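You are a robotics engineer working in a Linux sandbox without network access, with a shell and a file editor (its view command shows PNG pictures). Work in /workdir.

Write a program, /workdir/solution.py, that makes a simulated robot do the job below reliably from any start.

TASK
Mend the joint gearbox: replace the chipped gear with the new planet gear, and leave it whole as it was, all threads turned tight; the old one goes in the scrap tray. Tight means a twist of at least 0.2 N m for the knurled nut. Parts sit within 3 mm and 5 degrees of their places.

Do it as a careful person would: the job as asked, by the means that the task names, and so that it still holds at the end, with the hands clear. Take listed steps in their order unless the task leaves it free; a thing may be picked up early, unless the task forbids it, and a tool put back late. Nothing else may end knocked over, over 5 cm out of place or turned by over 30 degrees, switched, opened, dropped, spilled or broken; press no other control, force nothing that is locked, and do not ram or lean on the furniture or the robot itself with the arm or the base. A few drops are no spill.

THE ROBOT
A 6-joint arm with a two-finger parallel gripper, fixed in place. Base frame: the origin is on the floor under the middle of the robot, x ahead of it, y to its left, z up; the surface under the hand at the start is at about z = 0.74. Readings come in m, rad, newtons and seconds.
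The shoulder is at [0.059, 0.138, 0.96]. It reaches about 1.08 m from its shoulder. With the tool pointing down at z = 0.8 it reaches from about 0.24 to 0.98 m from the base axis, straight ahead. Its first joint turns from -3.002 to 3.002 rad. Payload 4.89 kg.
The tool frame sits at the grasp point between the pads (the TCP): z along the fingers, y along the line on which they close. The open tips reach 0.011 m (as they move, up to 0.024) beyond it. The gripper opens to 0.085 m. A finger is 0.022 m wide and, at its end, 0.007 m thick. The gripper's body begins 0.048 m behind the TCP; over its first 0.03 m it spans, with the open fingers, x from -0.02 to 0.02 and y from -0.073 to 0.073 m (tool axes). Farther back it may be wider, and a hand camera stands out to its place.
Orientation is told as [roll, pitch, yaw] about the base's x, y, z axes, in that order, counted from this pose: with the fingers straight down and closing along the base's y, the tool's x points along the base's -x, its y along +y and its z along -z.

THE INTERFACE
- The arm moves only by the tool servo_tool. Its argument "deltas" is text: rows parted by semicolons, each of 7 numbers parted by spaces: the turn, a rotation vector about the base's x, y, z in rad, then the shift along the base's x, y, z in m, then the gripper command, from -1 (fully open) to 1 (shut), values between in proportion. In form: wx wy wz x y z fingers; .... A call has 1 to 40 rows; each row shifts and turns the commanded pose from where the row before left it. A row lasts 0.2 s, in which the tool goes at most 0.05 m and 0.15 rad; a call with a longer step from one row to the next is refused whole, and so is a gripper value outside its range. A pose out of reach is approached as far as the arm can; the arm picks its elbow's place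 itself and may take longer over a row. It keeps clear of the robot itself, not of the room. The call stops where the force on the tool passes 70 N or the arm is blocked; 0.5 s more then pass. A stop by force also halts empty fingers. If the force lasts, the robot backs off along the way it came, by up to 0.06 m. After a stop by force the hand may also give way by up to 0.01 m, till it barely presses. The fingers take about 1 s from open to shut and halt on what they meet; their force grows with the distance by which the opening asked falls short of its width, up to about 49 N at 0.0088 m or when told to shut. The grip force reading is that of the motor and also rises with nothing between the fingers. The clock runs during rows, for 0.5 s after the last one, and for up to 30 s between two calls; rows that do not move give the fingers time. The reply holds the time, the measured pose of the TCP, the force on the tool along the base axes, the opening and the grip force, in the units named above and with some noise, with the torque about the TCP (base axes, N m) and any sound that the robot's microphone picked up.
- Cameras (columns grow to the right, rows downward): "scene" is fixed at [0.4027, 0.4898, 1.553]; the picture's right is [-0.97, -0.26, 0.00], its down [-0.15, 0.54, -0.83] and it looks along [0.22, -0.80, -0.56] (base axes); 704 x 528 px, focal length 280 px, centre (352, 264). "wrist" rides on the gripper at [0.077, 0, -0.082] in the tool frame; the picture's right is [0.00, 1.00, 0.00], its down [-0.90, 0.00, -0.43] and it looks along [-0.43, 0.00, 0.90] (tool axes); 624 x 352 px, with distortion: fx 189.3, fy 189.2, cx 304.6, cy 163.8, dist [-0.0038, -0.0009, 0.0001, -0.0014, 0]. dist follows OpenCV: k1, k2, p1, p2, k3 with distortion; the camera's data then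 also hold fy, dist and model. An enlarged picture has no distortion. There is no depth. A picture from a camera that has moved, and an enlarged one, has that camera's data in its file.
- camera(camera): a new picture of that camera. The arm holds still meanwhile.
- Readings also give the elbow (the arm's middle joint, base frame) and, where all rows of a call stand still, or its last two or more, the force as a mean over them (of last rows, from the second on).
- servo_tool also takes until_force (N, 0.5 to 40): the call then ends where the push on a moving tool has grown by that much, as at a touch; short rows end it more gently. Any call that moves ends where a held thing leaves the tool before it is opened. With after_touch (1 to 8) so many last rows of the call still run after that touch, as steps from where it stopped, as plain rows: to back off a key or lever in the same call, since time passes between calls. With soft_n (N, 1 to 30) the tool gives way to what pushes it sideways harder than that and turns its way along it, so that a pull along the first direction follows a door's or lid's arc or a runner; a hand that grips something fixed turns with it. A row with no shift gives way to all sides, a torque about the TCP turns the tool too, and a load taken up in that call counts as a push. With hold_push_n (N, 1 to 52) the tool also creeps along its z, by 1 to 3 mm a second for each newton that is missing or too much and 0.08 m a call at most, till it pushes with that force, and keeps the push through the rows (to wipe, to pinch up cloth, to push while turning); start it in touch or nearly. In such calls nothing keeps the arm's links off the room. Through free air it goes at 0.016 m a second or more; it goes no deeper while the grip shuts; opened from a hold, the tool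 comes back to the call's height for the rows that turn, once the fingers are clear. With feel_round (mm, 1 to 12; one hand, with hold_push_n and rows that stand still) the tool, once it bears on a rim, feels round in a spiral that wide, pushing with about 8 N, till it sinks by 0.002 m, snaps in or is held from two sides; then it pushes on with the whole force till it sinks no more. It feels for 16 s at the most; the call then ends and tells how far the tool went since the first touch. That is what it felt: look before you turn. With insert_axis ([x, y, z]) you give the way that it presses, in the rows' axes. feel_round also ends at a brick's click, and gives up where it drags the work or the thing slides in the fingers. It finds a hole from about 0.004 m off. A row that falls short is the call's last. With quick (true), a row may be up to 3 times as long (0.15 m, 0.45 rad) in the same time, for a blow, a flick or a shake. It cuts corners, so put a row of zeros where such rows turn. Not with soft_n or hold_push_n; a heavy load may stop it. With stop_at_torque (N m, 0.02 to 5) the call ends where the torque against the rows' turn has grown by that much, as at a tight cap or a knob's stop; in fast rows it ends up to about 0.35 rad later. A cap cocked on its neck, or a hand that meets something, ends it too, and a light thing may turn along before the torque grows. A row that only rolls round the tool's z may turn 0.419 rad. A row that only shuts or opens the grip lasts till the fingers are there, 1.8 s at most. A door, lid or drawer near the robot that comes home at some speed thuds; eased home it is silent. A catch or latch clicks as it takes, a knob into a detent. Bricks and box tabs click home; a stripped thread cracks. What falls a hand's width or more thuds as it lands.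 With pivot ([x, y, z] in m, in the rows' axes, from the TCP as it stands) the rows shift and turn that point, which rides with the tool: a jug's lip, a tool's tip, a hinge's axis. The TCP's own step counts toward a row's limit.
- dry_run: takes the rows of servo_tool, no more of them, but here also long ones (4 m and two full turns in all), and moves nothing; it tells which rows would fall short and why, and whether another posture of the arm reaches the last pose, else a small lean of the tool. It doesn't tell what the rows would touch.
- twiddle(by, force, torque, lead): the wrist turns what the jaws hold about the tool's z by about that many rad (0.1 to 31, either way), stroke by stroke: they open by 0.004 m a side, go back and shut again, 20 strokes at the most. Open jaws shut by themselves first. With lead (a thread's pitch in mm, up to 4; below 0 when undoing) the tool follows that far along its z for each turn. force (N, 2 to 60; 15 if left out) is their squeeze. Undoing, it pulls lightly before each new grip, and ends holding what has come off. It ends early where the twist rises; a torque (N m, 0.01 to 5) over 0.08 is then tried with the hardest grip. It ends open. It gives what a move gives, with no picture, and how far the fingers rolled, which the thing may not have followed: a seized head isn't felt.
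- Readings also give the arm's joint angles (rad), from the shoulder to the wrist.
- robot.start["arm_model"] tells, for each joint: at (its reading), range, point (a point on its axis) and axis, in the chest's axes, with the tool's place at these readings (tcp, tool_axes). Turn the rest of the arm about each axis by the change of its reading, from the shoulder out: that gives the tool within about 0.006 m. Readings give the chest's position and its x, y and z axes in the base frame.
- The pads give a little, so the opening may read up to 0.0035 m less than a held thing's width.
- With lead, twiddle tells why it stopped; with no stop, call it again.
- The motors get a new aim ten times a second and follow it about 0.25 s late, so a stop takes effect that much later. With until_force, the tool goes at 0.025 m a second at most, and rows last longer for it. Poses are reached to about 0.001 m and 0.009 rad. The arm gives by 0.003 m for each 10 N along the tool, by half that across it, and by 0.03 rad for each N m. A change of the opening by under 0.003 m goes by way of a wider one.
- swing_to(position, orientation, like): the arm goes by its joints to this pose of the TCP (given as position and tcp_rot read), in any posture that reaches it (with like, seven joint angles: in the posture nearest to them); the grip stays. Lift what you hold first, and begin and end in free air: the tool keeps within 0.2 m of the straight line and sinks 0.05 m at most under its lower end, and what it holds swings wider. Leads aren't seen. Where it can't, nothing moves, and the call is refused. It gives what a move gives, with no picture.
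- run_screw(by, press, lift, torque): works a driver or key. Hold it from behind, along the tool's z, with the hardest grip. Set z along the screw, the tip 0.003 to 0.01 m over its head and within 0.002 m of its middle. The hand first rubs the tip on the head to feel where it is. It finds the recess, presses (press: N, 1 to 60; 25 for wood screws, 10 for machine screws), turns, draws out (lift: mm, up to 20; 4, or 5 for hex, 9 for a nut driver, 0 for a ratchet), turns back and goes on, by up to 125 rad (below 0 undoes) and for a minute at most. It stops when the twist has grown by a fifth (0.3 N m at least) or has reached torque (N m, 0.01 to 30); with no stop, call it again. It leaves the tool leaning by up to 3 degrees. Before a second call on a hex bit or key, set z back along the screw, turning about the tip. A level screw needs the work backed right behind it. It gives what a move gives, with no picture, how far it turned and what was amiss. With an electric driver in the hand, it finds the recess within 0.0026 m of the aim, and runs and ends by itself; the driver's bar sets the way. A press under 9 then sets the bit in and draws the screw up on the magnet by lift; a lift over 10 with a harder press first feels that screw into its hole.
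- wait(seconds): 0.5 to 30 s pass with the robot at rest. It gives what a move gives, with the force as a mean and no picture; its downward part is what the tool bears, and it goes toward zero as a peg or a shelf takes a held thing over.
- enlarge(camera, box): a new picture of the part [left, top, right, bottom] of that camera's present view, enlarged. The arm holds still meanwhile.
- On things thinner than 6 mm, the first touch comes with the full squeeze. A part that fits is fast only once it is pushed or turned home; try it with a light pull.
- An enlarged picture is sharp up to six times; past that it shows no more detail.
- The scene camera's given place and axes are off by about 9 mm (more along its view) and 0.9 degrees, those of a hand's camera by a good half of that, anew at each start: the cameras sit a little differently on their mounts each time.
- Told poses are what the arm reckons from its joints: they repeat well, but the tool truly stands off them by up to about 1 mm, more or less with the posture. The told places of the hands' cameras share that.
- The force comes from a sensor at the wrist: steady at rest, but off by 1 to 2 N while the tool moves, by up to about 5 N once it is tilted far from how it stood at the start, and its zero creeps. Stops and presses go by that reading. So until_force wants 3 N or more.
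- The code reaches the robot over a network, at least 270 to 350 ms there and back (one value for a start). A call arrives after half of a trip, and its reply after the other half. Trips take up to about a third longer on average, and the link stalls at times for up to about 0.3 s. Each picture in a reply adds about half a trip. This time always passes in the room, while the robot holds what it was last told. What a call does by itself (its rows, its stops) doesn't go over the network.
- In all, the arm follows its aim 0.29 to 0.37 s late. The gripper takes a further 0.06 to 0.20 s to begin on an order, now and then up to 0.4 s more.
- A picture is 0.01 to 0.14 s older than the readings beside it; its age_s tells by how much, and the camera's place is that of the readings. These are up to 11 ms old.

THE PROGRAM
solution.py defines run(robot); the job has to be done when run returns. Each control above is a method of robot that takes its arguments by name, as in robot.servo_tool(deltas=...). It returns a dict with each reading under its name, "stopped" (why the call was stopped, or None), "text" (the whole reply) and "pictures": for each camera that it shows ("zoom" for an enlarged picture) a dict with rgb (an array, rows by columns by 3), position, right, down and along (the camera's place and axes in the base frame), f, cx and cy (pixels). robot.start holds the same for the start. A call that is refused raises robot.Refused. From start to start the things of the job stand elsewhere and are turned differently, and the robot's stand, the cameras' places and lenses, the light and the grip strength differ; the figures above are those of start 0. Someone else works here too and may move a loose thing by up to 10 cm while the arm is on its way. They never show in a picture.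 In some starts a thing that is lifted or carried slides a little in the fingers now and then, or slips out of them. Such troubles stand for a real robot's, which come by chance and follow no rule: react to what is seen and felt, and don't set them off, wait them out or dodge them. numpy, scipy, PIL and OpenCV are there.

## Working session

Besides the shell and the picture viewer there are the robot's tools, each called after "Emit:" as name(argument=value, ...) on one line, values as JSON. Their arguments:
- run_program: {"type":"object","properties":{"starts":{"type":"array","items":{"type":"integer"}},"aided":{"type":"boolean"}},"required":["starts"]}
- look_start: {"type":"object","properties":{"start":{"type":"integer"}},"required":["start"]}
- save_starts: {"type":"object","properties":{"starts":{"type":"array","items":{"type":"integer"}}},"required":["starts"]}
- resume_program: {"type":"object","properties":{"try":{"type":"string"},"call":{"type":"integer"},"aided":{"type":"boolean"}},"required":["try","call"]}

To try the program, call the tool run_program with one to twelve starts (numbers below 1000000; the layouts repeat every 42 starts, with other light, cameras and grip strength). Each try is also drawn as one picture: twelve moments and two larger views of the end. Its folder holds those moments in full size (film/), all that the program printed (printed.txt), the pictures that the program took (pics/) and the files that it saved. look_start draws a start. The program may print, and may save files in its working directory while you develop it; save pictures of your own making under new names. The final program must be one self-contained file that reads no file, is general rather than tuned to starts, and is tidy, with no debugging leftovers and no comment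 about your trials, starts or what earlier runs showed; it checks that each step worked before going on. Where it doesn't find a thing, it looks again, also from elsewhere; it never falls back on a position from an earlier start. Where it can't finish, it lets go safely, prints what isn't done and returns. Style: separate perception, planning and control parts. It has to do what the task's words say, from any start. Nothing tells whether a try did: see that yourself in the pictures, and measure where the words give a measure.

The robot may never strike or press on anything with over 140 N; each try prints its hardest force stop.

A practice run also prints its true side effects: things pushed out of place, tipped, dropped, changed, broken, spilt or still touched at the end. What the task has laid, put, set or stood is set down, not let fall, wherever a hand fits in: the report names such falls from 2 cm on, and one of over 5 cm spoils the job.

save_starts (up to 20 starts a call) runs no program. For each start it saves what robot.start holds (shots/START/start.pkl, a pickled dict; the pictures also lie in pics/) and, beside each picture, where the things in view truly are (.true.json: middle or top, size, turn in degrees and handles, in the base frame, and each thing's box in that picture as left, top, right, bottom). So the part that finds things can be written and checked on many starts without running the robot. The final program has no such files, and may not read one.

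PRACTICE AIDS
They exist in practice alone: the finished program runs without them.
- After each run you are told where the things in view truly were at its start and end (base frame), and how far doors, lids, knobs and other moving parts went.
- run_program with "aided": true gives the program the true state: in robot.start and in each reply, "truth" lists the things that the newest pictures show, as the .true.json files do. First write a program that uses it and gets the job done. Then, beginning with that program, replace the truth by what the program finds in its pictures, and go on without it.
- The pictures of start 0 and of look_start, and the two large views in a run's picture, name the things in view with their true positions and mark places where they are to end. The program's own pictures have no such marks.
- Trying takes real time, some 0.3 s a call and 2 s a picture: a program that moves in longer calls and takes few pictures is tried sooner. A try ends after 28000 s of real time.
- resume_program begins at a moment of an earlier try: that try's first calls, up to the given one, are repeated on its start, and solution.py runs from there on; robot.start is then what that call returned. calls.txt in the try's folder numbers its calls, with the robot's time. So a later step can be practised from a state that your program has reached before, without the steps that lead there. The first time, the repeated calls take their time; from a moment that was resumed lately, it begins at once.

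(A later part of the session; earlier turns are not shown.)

Emit:
resume_program(try="runs/009_start1", call=258, aided=true)

```text
start 1: the program ran to its end; ended at 712 s after 81 calls; force stops 0; side effects: none; picture: runs/010_start1/film.png
truly, at the start (base frame, m): sun gear middle [0.74, 0.177, 0.809], turned -90.0 degrees; planet gear middle [0.638, 0.136, 0.751], turned 12.0 degrees; planet gear middle [0.758, 0.146, 0.809], turned -75.0 degrees; planet gear middle [0.758, 0.209, 0.809], turned -75.0 degrees; ring gear middle [0.74, 0.178, 0.831], turned -90.0 degrees; bearing cover middle [0.757, 0.177, 0.843], turned -90.0 degrees; knurled nut middle [0.819, 0.177, 0.848], turned -90.0 degrees; knurled nut middle [0.7, 0.246, 0.848], turned -90.0 degrees; knurled nut middle [0.7, 0.109, 0.848], turned -90.0 degrees; chipped gear middle [0.704, 0.176, 0.809], turned -75.0 degrees; scrap top [0.763, -0.007, 0.744], turned -113.0 degrees
truly, at the end (base frame, m): sun gear middle [0.74, 0.177, 0.809], turned -90.0 degrees; planet gear middle [0.704, 0.178, 0.809], turned -15.0 degrees; planet gear middle [0.758, 0.146, 0.809], turned -75.0 degrees; planet gear middle [0.758, 0.209, 0.809], turned -75.0 degrees; ring gear middle [0.74, 0.178, 0.831], turned -90.0 degrees; bearing cover middle [0.758, 0.178, 0.843], turned -90.0 degrees; knurled nut middle [0.819, 0.178, 0.848], turned 176.0 degrees; knurled nut middle [0.656, 0.325, 0.748], turned -136.0 degrees; knurled nut middle [0.615, 0.042, 0.748], turned -123.0 degrees; chipped gear middle [0.763, -0.007, 0.755], turned -75.0 degrees; scrap top [0.763, -0.007, 0.744], turned -113.0 degrees; leaflet middle [0.964, 0.182, 0.873], turned -87.0 degrees; scrap tray middle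 [0.763, -0.007, 0.755], turned -113.0 degrees
grip [0.16, -0.1, -0.01] 44.5
0.09 0.01 0.0256 [] 
0.18 0.11 0.0256 [] [(-137.0, 0.84)]
0.27 0.16 0.0256 [] 
0.36 0.14 0.0256 [] 
0.45 0.18 0.0256 [] 
0.54 0.21 0.0256 [] [(-157.0, 0.84)]
0.63 0.31 0.0256 [] 
0.72 0.52 0.0256 [] 
0.81 0.38 0.0256 [] 
0.90 0.37 0.026 [] [(-169.0, 0.84)]
0.99 0.3 0.026 [] 
1.08 0.18 0.0256 [] 
1.17 0.19 0.0252 [] 
1.26 0.46 0.0252 [] [(-170.0, 0.84)]
grip [0.27, 0.2, -0.09] 43.9
1.35 0.15 0.0256 [] 
1.44 0.37 0.0252 [] [(-171.0, 0.84)]
1.53 0.54 0.0256 [] 
1.62 0.43 0.0256 [] 
1.71 0.4 0.026 [] 
1.80 0.17 0.026 [] [(-173.0, 0.84)]
1.89 0.2 0.0256 [] 
1.98 0.3 0.0252 [] 
2.07 0.27 0.0252 [] 
2.16 0.53 0.0256 [] [(-175.0, 0.84)]
2.25 0.4 0.026 [] 
2.34 0.34 0.026 [] 
2.43 0.25 0.0256 [] 
2.52 0.22 0.0252 [] [(-176.0, 0.84)]
grip [-0.31, -0.18, 0.06] 43.5
2.61 0.06 0.026 [] 
2.70 0.13 0.0256 [] [(-177.0, 0.84)]
2.79 0.34 0.0252 [] 
2.88 0.51 0.0252 [] 
2.97 0.45 0.0256 [] 
3.06 0.3 0.026 [] [(-178.0, 0.84)]
3.15 0.27 0.026 [] 
3.24 0.22 0.0256 [] 
3.33 0.27 0.0252 [] 
3.42 0.48 0.0252 [] [(-179.0, 0.84)]
3.51 0.48 0.0256 [] 
3.60 0.39 0.026 [] 
3.69 0.32 0.026 [] 
3.78 0.23 0.0256 [] [(180.0, 0.84)]
grip [0.09, -0.05, -0.04] 43.6
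3.87 0.31 0.026 [] 
3.96 0.18 0.026 [] [(180.0, 0.84)]
4.05 0.17 0.0256 [] 
4.14 0.41 0.0252 [] 
4.23 0.42 0.0256 [] 
4.32 0.45 0.0256 [] [(178.0, 0.84)]
4.41 0.39 0.026 [] 
4.50 0.27 0.0256 [] 
4.59 0.04 0.0256 [] 
4.68 0.34 0.0252 [] [(178.0, 0.84)]
4.77 0.57 0.0252 [] 
4.86 0.52 0.0256 [] 
4.95 0.41 0.026 [] 
5.04 0.27 0.026 [] [(176.0, 0.84)]
```

```bash
cd /workdir; cat runs/010*/printed.txt
```

```text
grip [0.16, -0.1, -0.01] 44.5
0.09 0.01 0.0256 [] 
0.18 0.11 0.0256 [] [(-137.0, 0.84)]
0.27 0.16 0.0256 [] 
0.36 0.14 0.0256 [] 
0.45 0.18 0.0256 [] 
0.54 0.21 0.0256 [] [(-157.0, 0.84)]
0.63 0.31 0.0256 [] 
0.72 0.52 0.0256 [] 
0.81 0.38 0.0256 [] 
0.90 0.37 0.026 [] [(-169.0, 0.84)]
0.99 0.3 0.026 [] 
1.08 0.18 0.0256 [] 
1.17 0.19 0.0252 [] 
1.26 0.46 0.0252 [] [(-170.0, 0.84)]
grip [0.27, 0.2, -0.09] 43.9
1.35 0.15 0.0256 [] 
1.44 0.37 0.0252 [] [(-171.0, 0.84)]
1.53 0.54 0.0256 [] 
1.62 0.43 0.0256 [] 
1.71 0.4 0.026 [] 
1.80 0.17 0.026 [] [(-173.0, 0.84)]
1.89 0.2 0.0256 [] 
1.98 0.3 0.0252 [] 
2.07 0.27 0.0252 [] 
2.16 0.53 0.0256 [] [(-175.0, 0.84)]
2.25 0.4 0.026 [] 
2.34 0.34 0.026 [] 
2.43 0.25 0.0256 [] 
2.52 0.22 0.0252 [] [(-176.0, 0.84)]
grip [-0.31, -0.18, 0.06] 43.5
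2.61 0.06 0.026 [] 
2.70 0.13 0.0256 [] [(-177.0, 0.84)]
2.79 0.34 0.0252 [] 
2.88 0.51 0.0252 [] 
2.97 0.45 0.0256 [] 
3.06 0.3 0.026 [] [(-178.0, 0.84)]
3.15 0.27 0.026 [] 
3.24 0.22 0.0256 [] 
3.33 0.27 0.0252 [] 
3.42 0.48 0.0252 [] [(-179.0, 0.84)]
3.51 0.48 0.0256 [] 
3.60 0.39 0.026 [] 
3.69 0.32 0.026 [] 
3.78 0.23 0.0256 [] [(180.0, 0.84)]
grip [0.09, -0.05, -0.04] 43.6
3.87 0.31 0.026 [] 
3.96 0.18 0.026 [] [(180.0, 0.84)]
4.05 0.17 0.0256 [] 
4.14 0.41 0.0252 [] 
4.23 0.42 0.0256 [] 
4.32 0.45 0.0256 [] [(178.0, 0.84)]
4.41 0.39 0.026 [] 
4.50 0.27 0.0256 [] 
4.59 0.04 0.0256 [] 
4.68 0.34 0.0252 [] [(178.0, 0.84)]
4.77 0.57 0.0252 [] 
4.86 0.52 0.0256 [] 
4.95 0.41 0.026 [] 
5.04 0.27 0.026 [] [(176.0, 0.84)]
```

```bash
cd /workdir && cat build.sh && wc -l src/* && cat src/a_geom.py src/b_fit.py
```

```text
#!/bin/sh
cd /workdir; cat src/[a-z]_*.py > solution.py; [ "$1" = clean ] || cat ${1:-tail_dev.py} >> solution.py
python3 -c "import solution" && wc -l solution.py
  253 src/a_geom.py
  202 src/b_fit.py
  110 src/c_find.py
  114 src/d_plan.py
  157 src/e_ctrl.py
  429 src/f_job.py
 1265 total
"""Mends the joint gearbox: swaps its chipped planet gear for the new one and closes it again.

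The file has five parts: geometry, perception, planning, control, and the job that uses them.
Lengths are in metres and angles in radians, in the robot's base frame unless said otherwise.
"""
from dataclasses import dataclass, field

import cv2
import numpy as np
from scipy.ndimage import map_coordinates
from scipy.optimize import least_squares
from scipy.spatial.transform import Rotation

# ======================================================================================
# Geometry: poses, and the shapes of the parts and of the hand
# ======================================================================================

MM = 0.001
UP = np.array([0.0, 0.0, 1.0])
THIRD = 2 * np.pi / 3
TOOL_DOWN = np.diag([-1.0, 1.0, -1.0])


def turn(vector):
    return Rotation.from_rotvec(vector).as_matrix()


def turn_between(start, end):
    """The rotation vector that takes one set of axes to another."""
    return Rotation.from_matrix(end @ start.T).as_rotvec()


def wrap(angle, period=2 * np.pi):
    return (angle + period / 2) % period - period / 2


def heading(angle):
    return np.array([np.cos(angle), np.sin(angle), 0.0])


def bearing(vector):
    return np.arctan2(vector[1], vector[0])


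def flat_distance(a, b):
    return np.hypot(a[0] - b[0], a[1] - b[1])


def at_height(point, z):
    return np.array([point[0], point[1], z])


@dataclass
class Pose:
    """A place and a set of axes. A part's place is the middle of its underside."""
    p: np.ndarray
    R: np.ndarray

    @staticmethod
    def upright(p, yaw=0.0):
        return Pose(np.array(p, float), turn(UP * yaw))

    @staticmethod
    def tool(p, yaw=0.0, pitch=0.0):
        return Pose(np.array(p, float), turn(UP * yaw) @ turn([0, pitch, 0]) @ TOOL_DOWN)

    def __matmul__(self, other):
        return Pose(self.p + self.R @ other.p, self.R @ other.R)

    def inverse(self):
        return Pose(-self.R.T @ self.p, self.R.T)

    def apply(self, points):
        return np.asarray(points) @ self.R.T + self.p

    def shifted(self, shift):
        return Pose(self.p + shift, self.R)

    @property
    def yaw(self):
        return np.arctan2(self.R[1, 0] - self.R[0, 1], self.R[0, 0] + self.R[1, 1])

    @property
    def tool_yaw(self):
        return np.arctan2(-self.R[0, 1], self.R[1, 1])

    @property
    def tilt(self):
        return np.arccos(np.clip(self.R[2, 2], -1, 1))


def poses_between(start, goal, spin, count):
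    """Even steps from one pose to another, the last included, that turn by `spin` about the vertical."""
    lean = turn_between(turn(UP * spin) @ start.R, goal.R)
    return [Pose(start.p + share * (goal.p - start.p), turn(share * lean) @ turn(UP * share * spin) @ start.R)
            for share in np.arange(1, count + 1) / count]


def circle(radius, z, count=48, centre=(0, 0)):
    angles = np.arange(count) * 2 * np.pi / count
    return np.c_[centre[0] + radius * np.cos(angles), centre[1] + radius * np.sin(angles),
                 np.full(count, z)] * MM


def lathe(*profile, count=48):
    """The corners of a round solid, from (radius, height) pairs in mm."""
    return np.vstack([circle(radius, z, count) for radius, z in profile])


def mirrored(*corners):
    """Corners given in mm, with their mirror images across the x-z plane."""
    corners = np.array(corners, float) * MM
    return np.vstack([corners, corners * [1, -1, 1]])


def around(points, count):
    return [points @ turn(UP * 2 * np.pi * k / count).T for k in range(count)]


def slab(plan, bottom, top):
    """The corners of a plate, from one half of its plan in mm."""
    return mirrored(*[(x, y, z) for x, y in plan for z in (bottom, top)])


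def filled(solids):
    """Points all through some convex solids."""
    shares = np.linspace(0, 1, 9)[:, None, None]
    clouds = []
    for solid in solids:
        corners = solid[::1 + len(solid) // 24]
        first, second = np.triu_indices(len(corners), 1)
        clouds.append((corners[first] * shares + corners[second] * (1 - shares)).reshape(-1, 3))
    return np.unique(np.round(np.vstack(clouds) / MM), axis=0) * MM


@dataclass
class Mark:
    """A line on a part's top face. Its channel is higher on its left (sign 1), lower (-1) or either (0)."""
    points: np.ndarray
    channel: str
    sign: int


def hole(radius, z, channel, sign, centre=(0, 0)):
    points = circle(radius, z, 40, centre)
    return Mark(np.vstack([points, points[:1]]), channel, sign)


@dataclass(eq=False)
class Shape:
    """A kind of part: convex solids whose outline shows in a channel, and how it is gripped."""
    name: str
    colour: str
    channel: str
    sign: int                   # 1 if it is higher in that channel than what lies round it, -1 if lower, else 0
    solids: list
    rims: list = field(default_factory=list)    # like solids, but hollow, so that they hide nothing
    marks: list = field(default_factory=list)
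    period: float = 0.0         # the turn after which it looks the same
    grip_width: float = 0.0
    grip_height: float = 0.0    # of the finger tips over its underside
    mesh_depth: float = 0.0     # over this last stretch of its way home it has to be turned right too

    def __post_init__(self):
        self.bulk = self.solids + self.rims
        corners = np.vstack(self.bulk)
        self.radius = np.hypot(corners[:, 0], corners[:, 1]).max()
        self.height = corners[:, 2].max()
        self.cloud = filled(self.bulk)


def gear_shape(name, colour, channel):
    flank = [(14, 2), (16.5, 2.3), (18, 2.1), (19.6, 1.3), (20.9, 0.35)]
    tooth = np.vstack([slab(flank, 0, 7.5), mirrored((14, 0.8, 8.8), (19, 0.5, 8.8))])
    body = [lathe((15, 0), (15, 8), (14.2, 8.8)), lathe((7.4, 8.8), (7.4, 21.7), (6.6, 22.5))]
    return Shape(name, colour, channel, 1, body + around(tooth, 12), marks=[hole(3.3, 21.1, 'light', -1)],
                 period=np.pi / 6, grip_width=0.015, grip_height=0.012, mesh_depth=0.014)


def ring_shape():
    hub = lathe((13.8, 26), (13.8, 65), (13, 66))
    spokes = around(slab([(10, 5.5), (48, 5.5)], 26, 31.8), 3)
    rim = lathe((62.5, 0), (63.8, 1.5), (63.8, 31), (63, 31.8), count=72)
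    return Shape('ring gear', 'orange', 'orange', 1, [hub, *spokes], rims=[rim], marks=[hole(4.3, 65, 'light', -1)],
                 period=THIRD, grip_width=0.028, grip_height=0.04, mesh_depth=0.016)


def cover_shape():
    arm = slab([(15, 14), (82, 11), (85, 10.3), (87.4, 8.5), (89, 5.8), (89.5, 3)], 0, 7.7)
    marks = [hole(3.6, 8, 'light', 0, 79 * heading(k * THIRD)) for k in range(3)]
    marks += [hole(14.8, 22.6, 'light', 0), hole(23.6, 22.6, 'light', 0)]
    return Shape('bearing cover', 'any', 'light', 0, [lathe((24, 0), (24, 22.2)), *around(arm, 3)], marks=marks,
                 period=THIRD, grip_width=0.048, grip_height=0.011, mesh_depth=0.025)


def nut_shape():
    ribs = around(slab([(11.5, 1.5), (12.9, 0.2)], 7, 15), 18)
    return Shape('knurled nut', 'dark', 'light', -1, [lathe((11.9, 6), (11.9, 16)), lathe((7.5, 0), (7.5, 6)), *ribs],
                 marks=[hole(3.3, 16, 'light', -1)], period=np.pi / 9, grip_width=0.0255, grip_height=0.003)


def tray_shape():
    corner = [(57 + 8 * np.cos(angle), 47 + 8 * np.sin(angle)) for angle in np.linspace(0, np.pi / 2, 4)]
    return Shape('scrap tray', 'red', 'orange', 1, [np.vstack(around(slab(corner, 0, 30), 2))], period=np.pi)


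NEW_GEAR = gear_shape('planet gear', 'blue', 'blue')
OLD_GEAR = gear_shape('chipped gear', 'brown', 'orange')
RING = ring_shape()
COVER = cover_shape()
NUT = nut_shape()
TRAY = tray_shape()
RING_HUB = Shape('ring hub', 'orange', 'orange', 1, [lathe((13.8, 62), (13.8, 65), (13, 66))], marks=RING.marks)

# The gearbox, in its own frame: on the table under its shaft, with x towards a stud.
PLATE_LEVEL = 0.058
COVER_LEVEL = 0.092
NUT_LEVEL = 0.100
STUDS = [0.079 * heading(k * THIRD) + UP * NUT_LEVEL for k in range(3)]
PINS = [0.036 * heading(np.pi + k * THIRD) + UP * PLATE_LEVEL for k in range(3)]
HOUSING = [slab([(-76, 76), (76, 76)], 0, 12), lathe((88, 0), (88, 58)), lathe((21, 58), (21, 68)),
           lathe((8, 58), (8, 81)), lathe((4, 58), (4, 115)),
           *around(lathe((8, 58), (8, 92)) + [0.079, 0, 0], 3), *around(lathe((3, 92), (3, 112)) + [0.079, 0, 0], 3),
           *around(lathe((3, 58), (3, 80)) - [0.036, 0, 0], 3)]
THREAD_PITCH = 0.001
THREAD_LENGTH = 0.006
TRAY_FLOOR = 0.004

TABLE_LEVEL = 0.74
REACH = 0.93
WIDE_OPEN = 0.085


def tip_reach(opening):
    """How far the finger tips stand out beyond the TCP."""
    return np.interp(opening, [0, 0.015, 0.026, 0.04, 0.06, 0.085], [0.0237, 0.024, 0.0238, 0.0226, 0.0191, 0.0106])


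def finger_solids(opening):
    """The fingers and the palm as convex solids in the tool's frame."""
    y, z = opening / 2 / MM, tip_reach(opening) / MM
    pad = [(x, y + dy, z + dz) for x, dz in ((-8, 0), (8, 0), (-11, -4), (11, -4), (-11, -39), (11, -39)) for dy in (0, 7)]
    back = [(x, y + dy, z + dz) for x in (-7.5, 7.5) for dy, dz in ((7, -6), (12, -8), (17, -30), (7, -30))]
    link = [(x, yy, zz) for x in (-15, 15)
            for yy, zz in ((y, z - 38), (y + 16, z - 32), (min(y + 40, 70), z - 58), (5, -60), (55, -70))]
    solids = [np.array(s) * MM * [1, side, 1] for s in (pad, back, link) for side in (1, -1)]
    return solids + [slab([(-28, 38), (28, 38)], -70, -50)]


def hand_cloud(opening):
    """Points all through the hand and its camera, in the tool's frame."""
    wrist, camera = lathe((45, -75), (45, -200), count=12), slab([(40, 40), (105, 40)], -125, -68)
    return filled(finger_solids(opening) + [wrist, camera])


# ======================================================================================
# Perception: pictures in, poses out
# ======================================================================================

class View:
    """A picture with its camera, corrected for the way the camera really sits on its mount."""

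    def __init__(self, picture, mount_error=np.zeros(6), tool=None, opening=0.0):
        self.picture, self.tool, self.opening = picture, tool, opening
        self.rgb = np.asarray(picture['rgb'], np.float32)
        self.size = np.array(self.rgb.shape[1::-1])
        self.f = picture['f']
        self.centre = np.array([picture['cx'], picture['cy']]) - 0.5
        self.camera = self.camera_for(mount_error)
        self._channels = {}
        self._hand_mask = None

    def camera_for(self, mount_error):
        axes = np.stack([self.picture[key] for key in ('right', 'down', 'along')], 1)
        return Pose(np.array(self.picture['position']), axes) @ Pose(mount_error[:3], turn(mount_error[3:]))

    def project(self, points, camera=None):
        camera = camera or self.camera
        local = (points - camera.p) @ camera.R
        return self.centre + self.f * local[..., :2] / np.maximum(local[..., 2:], 0.005)

    def cast(self, pixels, z):
        """Where the pixels' rays meet the level z."""
        flat = (np.asarray(pixels, float) - self.centre) / self.f
        rays = np.concatenate([flat, np.ones_like(flat[..., :1])], -1) @ self.camera.R.T
        return self.camera.p + rays * (z - self.camera.p[2]) / np.minimum(rays[..., 2:], -0.02)

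    def pixels_per_metre(self, point):
        return self.f / max((point - self.camera.p) @ self.camera.R[:, 2], 0.02)

    def contains(self, pixels, margin=2):
        return np.all((pixels > margin) & (pixels < self.size - 1 - margin), -1)

    def draw(self, solids, mask=None):
        """Fills in the outlines of convex solids."""
        mask = np.zeros(self.size[::-1], np.uint8) if mask is None else mask
        for solid in solids:
            corners = np.round(np.clip(self.project(solid), -2e4, 2e4) * 16).astype(np.int32)
            cv2.fillConvexPoly(mask, cv2.convexHull(corners), 1, shift=4)
        return mask

    @property
    def hand_mask(self):
        if self._hand_mask is None:
            solids = [] if self.tool is None else [self.tool.apply(s) for s in finger_solids(self.opening)]
            self._hand_mask = cv2.dilate(self.draw(solids), np.ones((7, 7), np.uint8))
        return self._hand_mask

    def channel(self, name, blur=0.8):
        """One of 'light', 'orange' and 'blue', scaled so that a clear edge is a step of 0.2 or more."""
        if (name, blur) not in self._channels:
            red, green, blue = cv2.split(cv2.GaussianBlur(self.rgb, (0, 0), blur))
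            total = red + green + blue
            if name == 'light':
                image = np.log(total + 0.25 * np.percentile(total[::4, ::4], 90))
            else:
                image = (red - blue) / (cv2.GaussianBlur(total, (0, 0), 4 * blur + 2) + 40) * (1.5 if name == 'orange' else -1.5)
            self._channels[name, blur] = image
        return self._channels[name, blur]

    def sample(self, image, pixels):
        return map_coordinates(image, [pixels[..., 1], pixels[..., 0]], order=1, mode='nearest')

    def covered(self, mask, pixels):
        index = np.clip(np.round(pixels).astype(int), 0, self.size - 1)
        return mask[index[..., 1], index[..., 0]] > 0


@dataclass
class Edges:
    """Points along a part's visible edges, in its own frame, with their normals in one picture."""
    points: np.ndarray
    normals: np.ndarray
    channels: np.ndarray
    signs: np.ndarray


def spaced_along(view, pose, line, spacing):
    """Evenly spaced points on a line of a part, their pixels, and the normals to its right in the picture."""
    pixels = view.project(pose.apply(line))
    steps = np.diff(pixels, axis=0)
    lengths = np.linalg.norm(steps, axis=1) + 1e-9
    ends = np.cumsum(lengths)
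    along = np.arange(spacing / 2, min(ends[-1], 1e4), spacing)
    index = np.searchsorted(ends, along)
    share = (1 - (ends[index] - along) / lengths[index])[:, None]
    points = line[index] * (1 - share) + line[index + 1] * share
    normals = steps[index][:, ::-1] * [-1, 1] / lengths[index, None]
    return points, view.project(pose.apply(points)), normals


def visible_edges(view, shape, pose, hidden_by=(), spacing=4.0):
    """The part's outline and marks, less what the hand or the given solids may hide."""
    own = view.draw([pose.apply(solid) for solid in shape.solids])
    hidden = view.draw(hidden_by, view.hand_mask.copy())
    found = []

    def keep(points, pixels, normals, shown, channel, sign):
        shown = shown & view.contains(pixels) & ~view.covered(hidden, pixels)
        count = shown.sum()
        found.append((points[shown], normals[shown], np.full(count, channel, object), np.full(count, sign)))

    for solid in shape.bulk:
        corners = view.project(pose.apply(solid)).astype(np.float32)
        hull = cv2.convexHull(corners, clockwise=True, returnPoints=False)[:, 0]
        points, pixels, normals = spaced_along(view, pose, solid[np.r_[hull, hull[0]]], spacing)
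        keep(points, pixels, normals, ~view.covered(own, pixels + 2.5 * normals), shape.channel, shape.sign)
    for mark in shape.marks:
        towards_camera = view.camera.p - pose.apply(mark.points[0])
        if towards_camera @ pose.R[:, 2] > 0.3 * np.linalg.norm(towards_camera):
            points, pixels, normals = spaced_along(view, pose, mark.points, spacing)
            keep(points, pixels, normals, np.ones(len(points), bool), mark.channel, mark.sign)
    return Edges(*[np.concatenate(column) for column in zip(*found)])


def contrast(view, edges, pixels, gap, blur):
    """The step across each edge, positive where it is as the part's model has it."""
    steps = np.zeros(pixels.shape[:-1])
    for name in set(edges.channels):
        chosen = edges.channels == name
        image, here, offset = view.channel(name, blur), pixels[..., chosen, :], gap * edges.normals[chosen]
        steps[..., chosen] = view.sample(image, here - offset) - view.sample(image, here + offset)
    return np.where(edges.signs == 0, np.abs(steps), steps * edges.signs)


def search_pose(view, shape, seeds, reach, hidden_by=(), axes=np.eye(3)[:2]):
    """The best of the seed poses, each slid by up to `reach` along two axes."""
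    best, best_score = seeds[0], -np.inf
    step = max(3.0 / view.pixels_per_metre(seeds[0].p), reach / 14)
    gap = step * view.pixels_per_metre(seeds[0].p)
    line = np.arange(-round(reach / step), round(reach / step) + 1) * step
    shifts = np.stack(np.meshgrid(line, line), -1).reshape(-1, 2) @ axes
    for seed in seeds:
        edges = visible_edges(view, shape, seed, hidden_by, spacing=8.0)
        if len(edges.points) < 12:
            continue
        pixels = view.project(seed.apply(edges.points) + shifts[:, None])
        steps = contrast(view, edges, pixels, gap, round(gap / 2)) * ~view.covered(view.hand_mask, pixels)
        scores = np.clip(steps, -0.1, 0.25).mean(1)
        if scores.max() > best_score:
            best, best_score = seed.shifted(shifts[scores.argmax()]), scores.max()
    return best


@dataclass
class Fit:
    pose: Pose
    support: float      # the share of the part's expected edges that the picture shows


def nearest_edges(view, edges, pose, window):
    """For each edge point: the pixel of the picture's edge next to it, and that edge's step."""
    pixels = view.project(pose.apply(edges.points))
    offsets = np.arange(-window, window + 0.25, 0.5)
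    steps = contrast(view, edges, pixels + offsets[:, None, None] * edges.normals, 1.0, 0.8)
    best = np.clip(np.argmax(steps * np.exp(-0.5 * (offsets / window) ** 2)[:, None], 0), 1, len(offsets) - 2)
    before, peak, after = (steps[best + k, np.arange(len(best))] for k in (-1, 0, 1))
    between = np.clip(0.5 * (after - before) / np.maximum(2 * peak - before - after, 1e-4), -1, 1)
    return pixels + (offsets[best] + 0.5 * between)[:, None] * edges.normals, peak


def refine_pose(view, shape, pose, leeway, hidden_by=(), frame=np.eye(3)):
    """Pulls a pose onto the picture's edges.

    `leeway` tells how far it may be off along and about the axes of `frame`; 0 holds it fast.
    """
    start, leeway = pose, np.asarray(leeway, float)
    middle = UP * shape.height / 2
    free = np.flatnonzero(leeway)

    def posed(values):
        change = np.zeros(6)
        change[free] = values * leeway[free]
        axes = turn(frame @ change[3:]) @ start.R
        return Pose(start.apply(middle) + frame @ change[:3] - axes @ middle, axes)

    values = np.zeros(len(free))
    for window in (9, 7, 5, 4, 3, 3):
        edges = visible_edges(view, shape, pose, hidden_by)
        if len(edges.points) < 20:
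            return Fit(pose, 0.0)
        targets, steps = nearest_edges(view, edges, pose, window)

        def misses(trial):
            return np.sum((view.project(posed(trial).apply(edges.points)) - targets) * edges.normals, 1)

        for _ in range(3):
            miss = misses(values)
            slopes = np.stack([(misses(values + 1e-3 * unit) - miss) / 1e-3 for unit in np.eye(len(free))], 1)
            weights = 0.1 * np.clip(steps / 0.08, 0, 1) / (1 + (miss / (0.35 * window)) ** 2) ** 2
            values = values - np.linalg.solve(slopes.T * weights @ slopes + np.eye(len(free)),
                                              slopes.T * weights @ miss + values)
        pose = posed(values)
    tolerance = max(1.5, 0.4 * MM * view.pixels_per_metre(pose.p))
    return Fit(pose, float(np.mean((np.abs(misses(values)) < tolerance) & (steps > 0.025))))
```

```bash
cd /workdir && cat src/c_find.py src/d_plan.py
```

```text
def yaw_seeds(shape, pose, spread):
    """The pose, turned about its own axis by steps that are fine enough for its teeth or arms."""
    step = min(shape.period / 5, 0.004 / shape.radius) or 1.0
    count = int(min(spread, shape.period / 2) / step + 0.5)
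    return [pose @ Pose.upright(np.zeros(3), k * step) for k in range(-count, count + 1)]


def fit_standing(view, shape, guess, reach, spread, play=0.0005):
    """A part that stands upright within `reach` and `spread` of the guess, and within `play` of its level."""
    pose = search_pose(view, shape, yaw_seeds(shape, guess, spread), reach)
    return refine_pose(view, shape, pose, [0.004, 0.004, play, 0, 0, 0.1 * bool(shape.period)])


def fit_held(view, shape, guess):
    """A part between the pads, which may have slid along them or swivelled between them."""
    axes = view.tool.R
    pose = search_pose(view, shape, yaw_seeds(shape, guess, 0.002 / shape.radius), 0.008, axes=axes.T[[0, 2]])
    return refine_pose(view, shape, pose, [0.003, 0.001, 0.003, 0.005, 0.04, 0.06], frame=axes)


def calibrate_mount(views, hub):
    """The camera's error on its mount, and the pose of the ring's hub, from pictures of that hub."""
    fits = [fit_standing(view, RING_HUB, hub, 0.014, 0, play=0.006) for view in views]
    sightings = [(view, fit.pose) for view, fit in zip(views, fits) if fit.support > 0.35]
    leeway = np.array([0.005] * 3 + [0.012] * 3 + [0.01, 0.01, 0.004])
    values = np.zeros(9)
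    marks = []
    for view, pose in sightings:
        edges = visible_edges(view, RING_HUB, pose)
        targets, steps = nearest_edges(view, edges, pose, 3)
        weights = np.clip(steps / 0.08, 0, 1) / (view.pixels_per_metre(pose.p) * MM * np.sqrt(len(steps)))
        marks.append((view, edges, targets, weights))

    def misses(trial):
        error, pose = trial[:6] * leeway[:6], hub.shifted(trial[6:] * leeway[6:])
        return [np.sum((view.project(pose.apply(edges.points), view.camera_for(error)) - targets) * edges.normals, 1)
                * weights for view, edges, targets, weights in marks]

    for _ in range(3):
        values = least_squares(lambda trial: np.concatenate([*misses(trial), 0.1 * trial]), values).x
        scatter = [np.linalg.norm(miss) * MM for miss in misses(values)]
        if len(marks) < 6 or max(scatter) < 0.4 * MM:
            break
        marks.pop(int(np.argmax(scatter)))
    if len(marks) < 5 or max(scatter) > 0.8 * MM:
        return None
    return values[:6] * leeway[:6], hub.shifted(values[6:] * leeway[6:])


def colour_mask(view, colour):
    """The pixels of one colour, judged against the colour of the table, or with 'any' all that shows edges."""
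    rgb = cv2.GaussianBlur(view.rgb, (0, 0), 1.0) + 4
    clear = view.hand_mask == 0
    if colour == 'any':
        levels = np.log(rgb + 0.1 * np.median(rgb))
        slope = np.hypot(cv2.Sobel(levels, -1, 1, 0), cv2.Sobel(levels, -1, 0, 1)).max(-1) / 8
        edges = slope > max(0.022, 4 * np.median(slope[clear]))
        return cv2.morphologyEx((edges & clear).astype(np.uint8), cv2.MORPH_CLOSE, np.ones((5, 5), np.uint8))
    tint = np.median(rgb[clear] / rgb[clear].mean(-1, keepdims=True), 0)
    red, green, blue = cv2.split((rgb / tint).astype(np.float32))
    total = red + green + blue
    warmth, hue = (red - blue) / total, (green - blue) / np.maximum(red - blue, 1)
    if colour == 'dark':
        surround = cv2.medianBlur(np.clip(total / 3, 0, 255).astype(np.uint8), 41) * 3.0
        mask = (total < 0.55 * surround) & (np.abs(warmth) < 0.15)
    else:
        mask = {'blue': warmth < -0.17,
                'red': (warmth > 0.25) & (hue < 0.13),
                'orange': (warmth > 0.28) & (hue > 0.15) & (hue < 0.46),
                'brown': (warmth > 0.15) & (hue > 0.46) & (hue < 0.8)}[colour]
    return cv2.morphologyEx((mask & clear).astype(np.uint8), cv2.MORPH_CLOSE, np.ones((3, 3), np.uint8))


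def blobs(view, colour, level):
    """The outlines of the blobs of a colour, as they would lie on a level."""
    outlines = cv2.findContours(colour_mask(view, colour), cv2.RETR_EXTERNAL, cv2.CHAIN_APPROX_NONE)[0]
    return [view.cast(outline[:, 0], level)[:, :2].astype(np.float32) for outline in outlines if len(outline) > 5]


def spots(view, shape, level):
    """Where blobs of a part's colour and about its size stand on a level."""
    circles = [cv2.minEnclosingCircle(blob) for blob in blobs(view, shape.colour, level + shape.height / 2)]
    return [at_height(middle, level) for middle, radius in circles if 0.55 < radius / shape.radius < 1.9]


def gearbox_spot(view, table):
    """The middle of the largest cluster of orange, which the ring gear shows between the cover's arms."""
    patches = [(blob.mean(0), cv2.contourArea(blob)) for blob in blobs(view, RING.colour, table + COVER_LEVEL)]
    patches = [(middle, area) for middle, area in patches if np.linalg.norm(middle) < REACH]
    clusters = [[patch for patch in patches if flat_distance(patch[0], middle) < 0.11] for middle, _ in patches]
    middles, areas = zip(*max(clusters, key=lambda c: sum(area for _, area in c), default=[((0, 0), 0)]))
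    return at_height(np.average(middles, 0, areas), table) if sum(areas) > 0.002 else None


def bare_table(view, centre, known):
    """Points on the table round a centre, and how far each is from anything else or from the table's edge."""
    cell = 0.004
    line = np.arange(-0.48, 0.481, cell)
    points = centre + np.stack([*np.meshgrid(line, line), np.zeros((len(line),) * 2)], -1)
    pixels = view.project(points)
    taken = view.draw(known, colour_mask(view, 'any') | view.hand_mask)
    bare = (view.contains(pixels) & ~view.covered(taken, pixels)).astype(np.uint8)
    bare = cv2.morphologyEx(np.pad(bare[1:-1, 1:-1], 1), cv2.MORPH_OPEN, np.ones((5, 5), np.uint8))
    labels = cv2.connectedComponents(bare, connectivity=4)[1]
    near = (np.linalg.norm(points - centre, axis=-1) < 0.25) & (bare > 0)
    table = labels == np.bincount(labels[near], minlength=1).argmax()
    room = cv2.distanceTransform((table & (bare > 0)).astype(np.uint8), cv2.DIST_L2, 5) * cell
    return points.reshape(-1, 3), room.ravel()


# ======================================================================================
# Planning: what lies where, how to grip it, where to park it, and how high to carry it
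# ======================================================================================

JAW_ROOM = 0.012        # by how much the jaws open wider than a part
HOVER = 0.035           # how far over its grip the hand looks at a part
MAX_YAW = 2.1


@dataclass(eq=False)
class Part:
    shape: Shape
    pose: Pose              # where it was last seen or put
    seat: Pose = None       # where it belongs in the gearbox
    seat_yaw: float = 0.0   # how the hand stands to put it there

    @property
    def solids(self):
        return [self.pose.apply(solid) for solid in self.shape.bulk]


@dataclass
class Bench:
    gearbox: Pose
    parts: list = field(default_factory=list)

    @property
    def level(self):
        return self.gearbox.p[2]

    def add(self, shape, pose):
        self.parts.append(Part(shape, pose))
        return self.parts[-1]

    def solids(self, without=None):
        housing = [self.gearbox.apply(solid) for solid in HOUSING]
        return housing + [solid for part in self.parts if part is not without for solid in part.solids]


class Relief:
    """The heights of the known things as seen from above, each grown sideways by a margin."""
    CELL = 0.002
    SIZE = 700

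    def __init__(self, bench, margin, without=None):
        self.corner = bench.gearbox.p[:2] - self.CELL * self.SIZE / 2
        heights = np.full((self.SIZE, self.SIZE), bench.level, np.float32)
        for solid in sorted(bench.solids(without), key=lambda solid: solid[:, 2].max()):
            cv2.fillConvexPoly(heights, cv2.convexHull(self.cells(solid)), float(solid[:, 2].max()))
        width = 2 * round(margin / self.CELL) + 1
        self.heights = cv2.dilate(heights, cv2.getStructuringElement(cv2.MORPH_ELLIPSE, (width, width)))

    def cells(self, points):
        return np.clip(np.round((points[:, :2] - self.corner) / self.CELL), 0, self.SIZE - 1).astype(np.int32)

    def headroom(self, points):
        columns, rows = self.cells(points).T
        return np.min(points[:, 2] - self.heights[rows, columns])

    def clearing_height(self, start, goal, cloud):
        """The least height of the TCP at which the cloud that it carries gets from one pose to another."""
        spin = goal.tool_yaw - start.tool_yaw
        count = 1 + int(flat_distance(start.p, goal.p) / 0.008 + abs(spin) / 0.1)
        way = [start, *poses_between(start, goal, spin, count)]
        return max(pose.p[2] - self.headroom(pose.apply(cloud)) for pose in way)


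def plan_grasp(bench, part, yaw):
    """The hand's pose on a standing part, turned as near to `yaw` as the things round it allow."""
    shape = part.shape
    place = part.pose.p + UP * (shape.grip_height + tip_reach(shape.grip_width))
    cloud = hand_cloud(shape.grip_width + JAW_ROOM)
    yaws = sorted(wrap(yaw + np.arange(-15, 16) * 0.2), key=lambda other: abs(other - yaw))
    grasps = [Pose.tool(place, other) for other in yaws if abs(other) <= MAX_YAW]
    for margin in (0.008, 0.004, 0.0):
        relief = Relief(bench, margin, without=part)
        for grasp in grasps:
            if relief.headroom(grasp.apply(cloud)) > 0.001:
                return grasp
    return None


def plan_seating(part, grip):
    """The hand's pose with a held part in its seat; a small part goes in whichever way looks the same."""
    goal = part.seat @ grip.inverse()
    if part.shape.period < THIRD:
        spin = part.seat_yaw - goal.tool_yaw
        spin -= wrap(spin, part.shape.period) if part.shape.mesh_depth else 0
        goal = part.seat @ Pose.upright(np.zeros(3), spin) @ grip.inverse()
    return goal


def plan_parking(bench, part, points, room):
    """A bare place for a part, with room for the hand, that it gets to without passing over the gearbox."""
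    centre, radius = bench.gearbox.p, part.shape.radius
    spare = room - max(radius + 0.02, 0.045)
    usable = ((spare > 0) & (np.linalg.norm(points - centre, axis=1) > max(radius + 0.13, 0.17))
              & ((points - centre) @ heading(bearing(centre)) < 0.05) & (np.hypot(*points[:, :2].T) > 0.36))
    if not usable.any():
        return None
    points, origin = points[usable], at_height(part.pose.p, bench.level)
    ways = origin + np.linspace(0, 1, 30)[:, None, None] * (points - origin)
    share_over_gearbox = np.mean(np.linalg.norm(ways - centre, axis=-1) < 0.1, 0)
    cost = np.linalg.norm(points - origin, axis=1) * (1 + 3 * share_over_gearbox) - 2 * np.minimum(spare[usable], 0.025)
    return points[cost.argmin()]


def calibration_poses(hub_top):
    """Poses from which the camera sees the ring's hub from near and far and from all sides."""
    stances = [((0, 0, 0.11), 0, 0), ((0.06, 0, 0.05), 0, 0), ((0.01, 0, 0.06), 1.4, 0.3), ((0, 0, 0.04), 2.0, 0),
               ((0.03, 0.06, 0.07), 0.5, 0), ((0, 0, 0.04), -2.0, 0), ((0.01, 0, 0.06), -1.4, 0.3), ((0, 0, 0.04), 0, 0)]
    return [Pose.tool(hub_top, yaw, pitch) @ Pose.upright(-np.array(offset)) for offset, yaw, pitch in stances]
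```

```bash
cd /workdir && cat src/e_ctrl.py
```

```text
# ======================================================================================
# Control: the arm, the gripper and the hand's camera
# ======================================================================================

class Failure(Exception):
    """Something that ends the job."""


class Mishap(Failure):
    """Something after which a step can be tried again."""


class Arm:
    """Keeps track of the commanded pose, from which the robot's rows count."""
    WRIST_END = 2.85
    ROLL_STEP = 0.41

    def __init__(self, robot):
        self.robot, self.reading = robot, robot.start
        self.aim = self.tool
        self.asked_opening = WIDE_OPEN
        self.held_width = None

    @property
    def tool(self):
        axes = Rotation.from_euler('xyz', self.reading['tcp_rot']).as_matrix() @ TOOL_DOWN
        return Pose(np.array(self.reading['position']), axes)

    @property
    def opening(self):
        return self.reading['opening']

    @property
    def wrist(self):
        return self.reading['joint angles'][-1]

    def row(self, spin=(0, 0, 0), shift=(0, 0, 0)):
        return np.array([*spin, *shift, np.clip(1 - 2 * self.asked_opening / WIDE_OPEN, -1, 1)])

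    def jaw_row(self, opening):
        self.asked_opening = opening
        return self.row()

    def roll_rows(self, angle, step=ROLL_STEP):
        count = int(abs(angle) / step) + 1
        return [self.row(UP * angle / count)] * count

    def send(self, rows, **options):
        """Runs rows, and tells whether they were stopped."""
        for first in range(0, len(rows), 40):
            batch = np.array(rows[first:first + 40])
            deltas = '; '.join(' '.join(f'{value:.6f}' for value in row) for row in batch)
            self.reading = self.robot.servo_tool(deltas=deltas, **options)
            for row in batch:
                self.aim = Pose(self.aim.p + row[3:6], turn(row[:3]) @ self.aim.R)
            stopped = self.reading['stopped']
            lost = self.held_width is not None and self.opening < self.held_width - 0.005
            if lost or 'hold_push_n' in options or (stopped and not options):
                self.aim = self.tool
            elif stopped:
                spin = wrap(self.tool.tool_yaw - self.aim.tool_yaw) if batch[:, 2].any() else 0
                self.aim = Pose(at_height(self.aim.p, self.tool.p[2]), turn(UP * spin) @ self.aim.R)
            if lost or (stopped and 'left the tool' in stopped):
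                self.aim, self.held_width = self.tool, None
                raise Mishap('it slipped out of the fingers')
            if stopped:
                return True
        return False

    def rows_to(self, goal, step):
        yaw = self.aim.tool_yaw
        yaw += 2 * np.pi * round((self.reading['joint angles'][0] - self.wrist - yaw) / (2 * np.pi))
        spin = goal.tool_yaw - yaw
        lean = np.linalg.norm(turn_between(turn(UP * spin) @ self.aim.R, goal.R))
        count = 1 + int(max(np.linalg.norm(goal.p - self.aim.p) / step, (abs(spin) + lean) / 0.14))
        way = [self.aim, *poses_between(self.aim, goal, spin, count)]
        return [self.row(turn_between(a.R, b.R), b.p - a.p) for a, b in zip(way, way[1:])]

    def move(self, goal, step=0.04):
        """Goes through free air. The aim is drawn towards where the tool settles, which evens out its bias."""
        if self.send(self.rows_to(goal, step)):
            raise Mishap(f"the arm was held up ({self.reading['stopped']})")
        tool = self.tool
        if np.linalg.norm(tool.p - goal.p) > 0.004:
            self.aim = tool
            raise Mishap('the arm did not get there')
        self.aim = Pose(self.aim.p + 0.3 * (tool.p - self.aim.p), turn(0.3 * turn_between(self.aim.R, tool.R)) @ self.aim.R)

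    def rise(self, height, step=0.04):
        self.move(self.aim.shifted(UP * height), step)

    def feel_to(self, z, force):
        """Goes straight up or down to a height, and tells whether a force stopped it before."""
        count = 1 + int(abs(z - self.aim.p[2]) / 0.003)
        return self.send([self.row(shift=UP * (z - self.aim.p[2]) / count)] * count, until_force=force)

    def open_to(self, opening):
        self.held_width = None
        if abs(opening - self.asked_opening) > 0.001:
            self.send([self.jaw_row(opening)])

    def take_hold(self, width):
        self.send([self.jaw_row(0.0)])
        if abs(self.opening - width) > 0.0035:
            raise Mishap('the fingers did not close on it')
        self.held_width = self.opening

    def feel_for_hole(self):
        self.send([self.row()] * 10, hold_push_n=10, feel_round=3)

    def waggle(self, angle):
        """Pushes lightly while turning to and fro, so that teeth or studs find their gaps."""
        rows = [row for swing in (1, -2, 1) for row in self.roll_rows(swing * angle, angle / 4)]
        self.send(rows, hold_push_n=6)

    def wind_back(self, way, opening, z):
        """Lets go and turns the wrist to the start of a stroke; way is 1 for undoing and -1 for doing up."""
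        self.held_width = None
        rows = [self.jaw_row(opening), *self.roll_rows(self.wrist - way * self.WRIST_END)]
        if self.send(rows + [self.row(shift=UP * (z - self.aim.p[2]))]):
            raise Mishap('the hand cannot turn round the nut')

    def stroke(self, angle, opening, torque, step=ROLL_STEP):
        """Grips and turns; tells how far it turned and whether the torque stopped it."""
        before = self.wrist
        stopped = self.send([self.jaw_row(opening), *self.roll_rows(angle, step)], stop_at_torque=torque)
        return before - self.wrist, stopped


class Eyes:
    """The hand's camera."""

    def __init__(self, robot, arm):
        self.robot, self.arm = robot, arm
        self.mount_error = np.zeros(6)
        self.start_view = View(robot.start['pictures']['wrist'], tool=arm.tool, opening=arm.opening)
        self.mount = arm.tool.inverse() @ self.start_view.camera

    def look(self, points=None, margin=0.0):
        """A picture of some points, as large as they fit in with a margin; without points, of all in view."""
        whole = self.start_view
        middle, half = whole.size / 2, whole.size / 2
        if points is not None:
            camera = self.arm.tool @ self.mount @ Pose(self.mount_error[:3], turn(self.mount_error[3:]))
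            pixels = whole.project(points, camera)
            low, high = pixels.min(0), pixels.max(0)
            border = margin * whole.f / np.linalg.norm(points.mean(0) - camera.p)
            half = half * np.clip(np.max(((high - low) / 2 + border) / half), 1 / 6, 1)
            middle = np.clip((low + high) / 2, half, whole.size - half)
        box = [int(round(value)) for value in (*(middle - half), *(middle + half))]
        picture = self.robot.enlarge(camera='wrist', box=box)['pictures']['zoom']
        return View(picture, self.mount_error, self.arm.tool, self.arm.opening)

    def look_at(self, shape, pose, margin=0.01):
        return self.look(pose.apply(np.vstack(shape.bulk)), margin)
```

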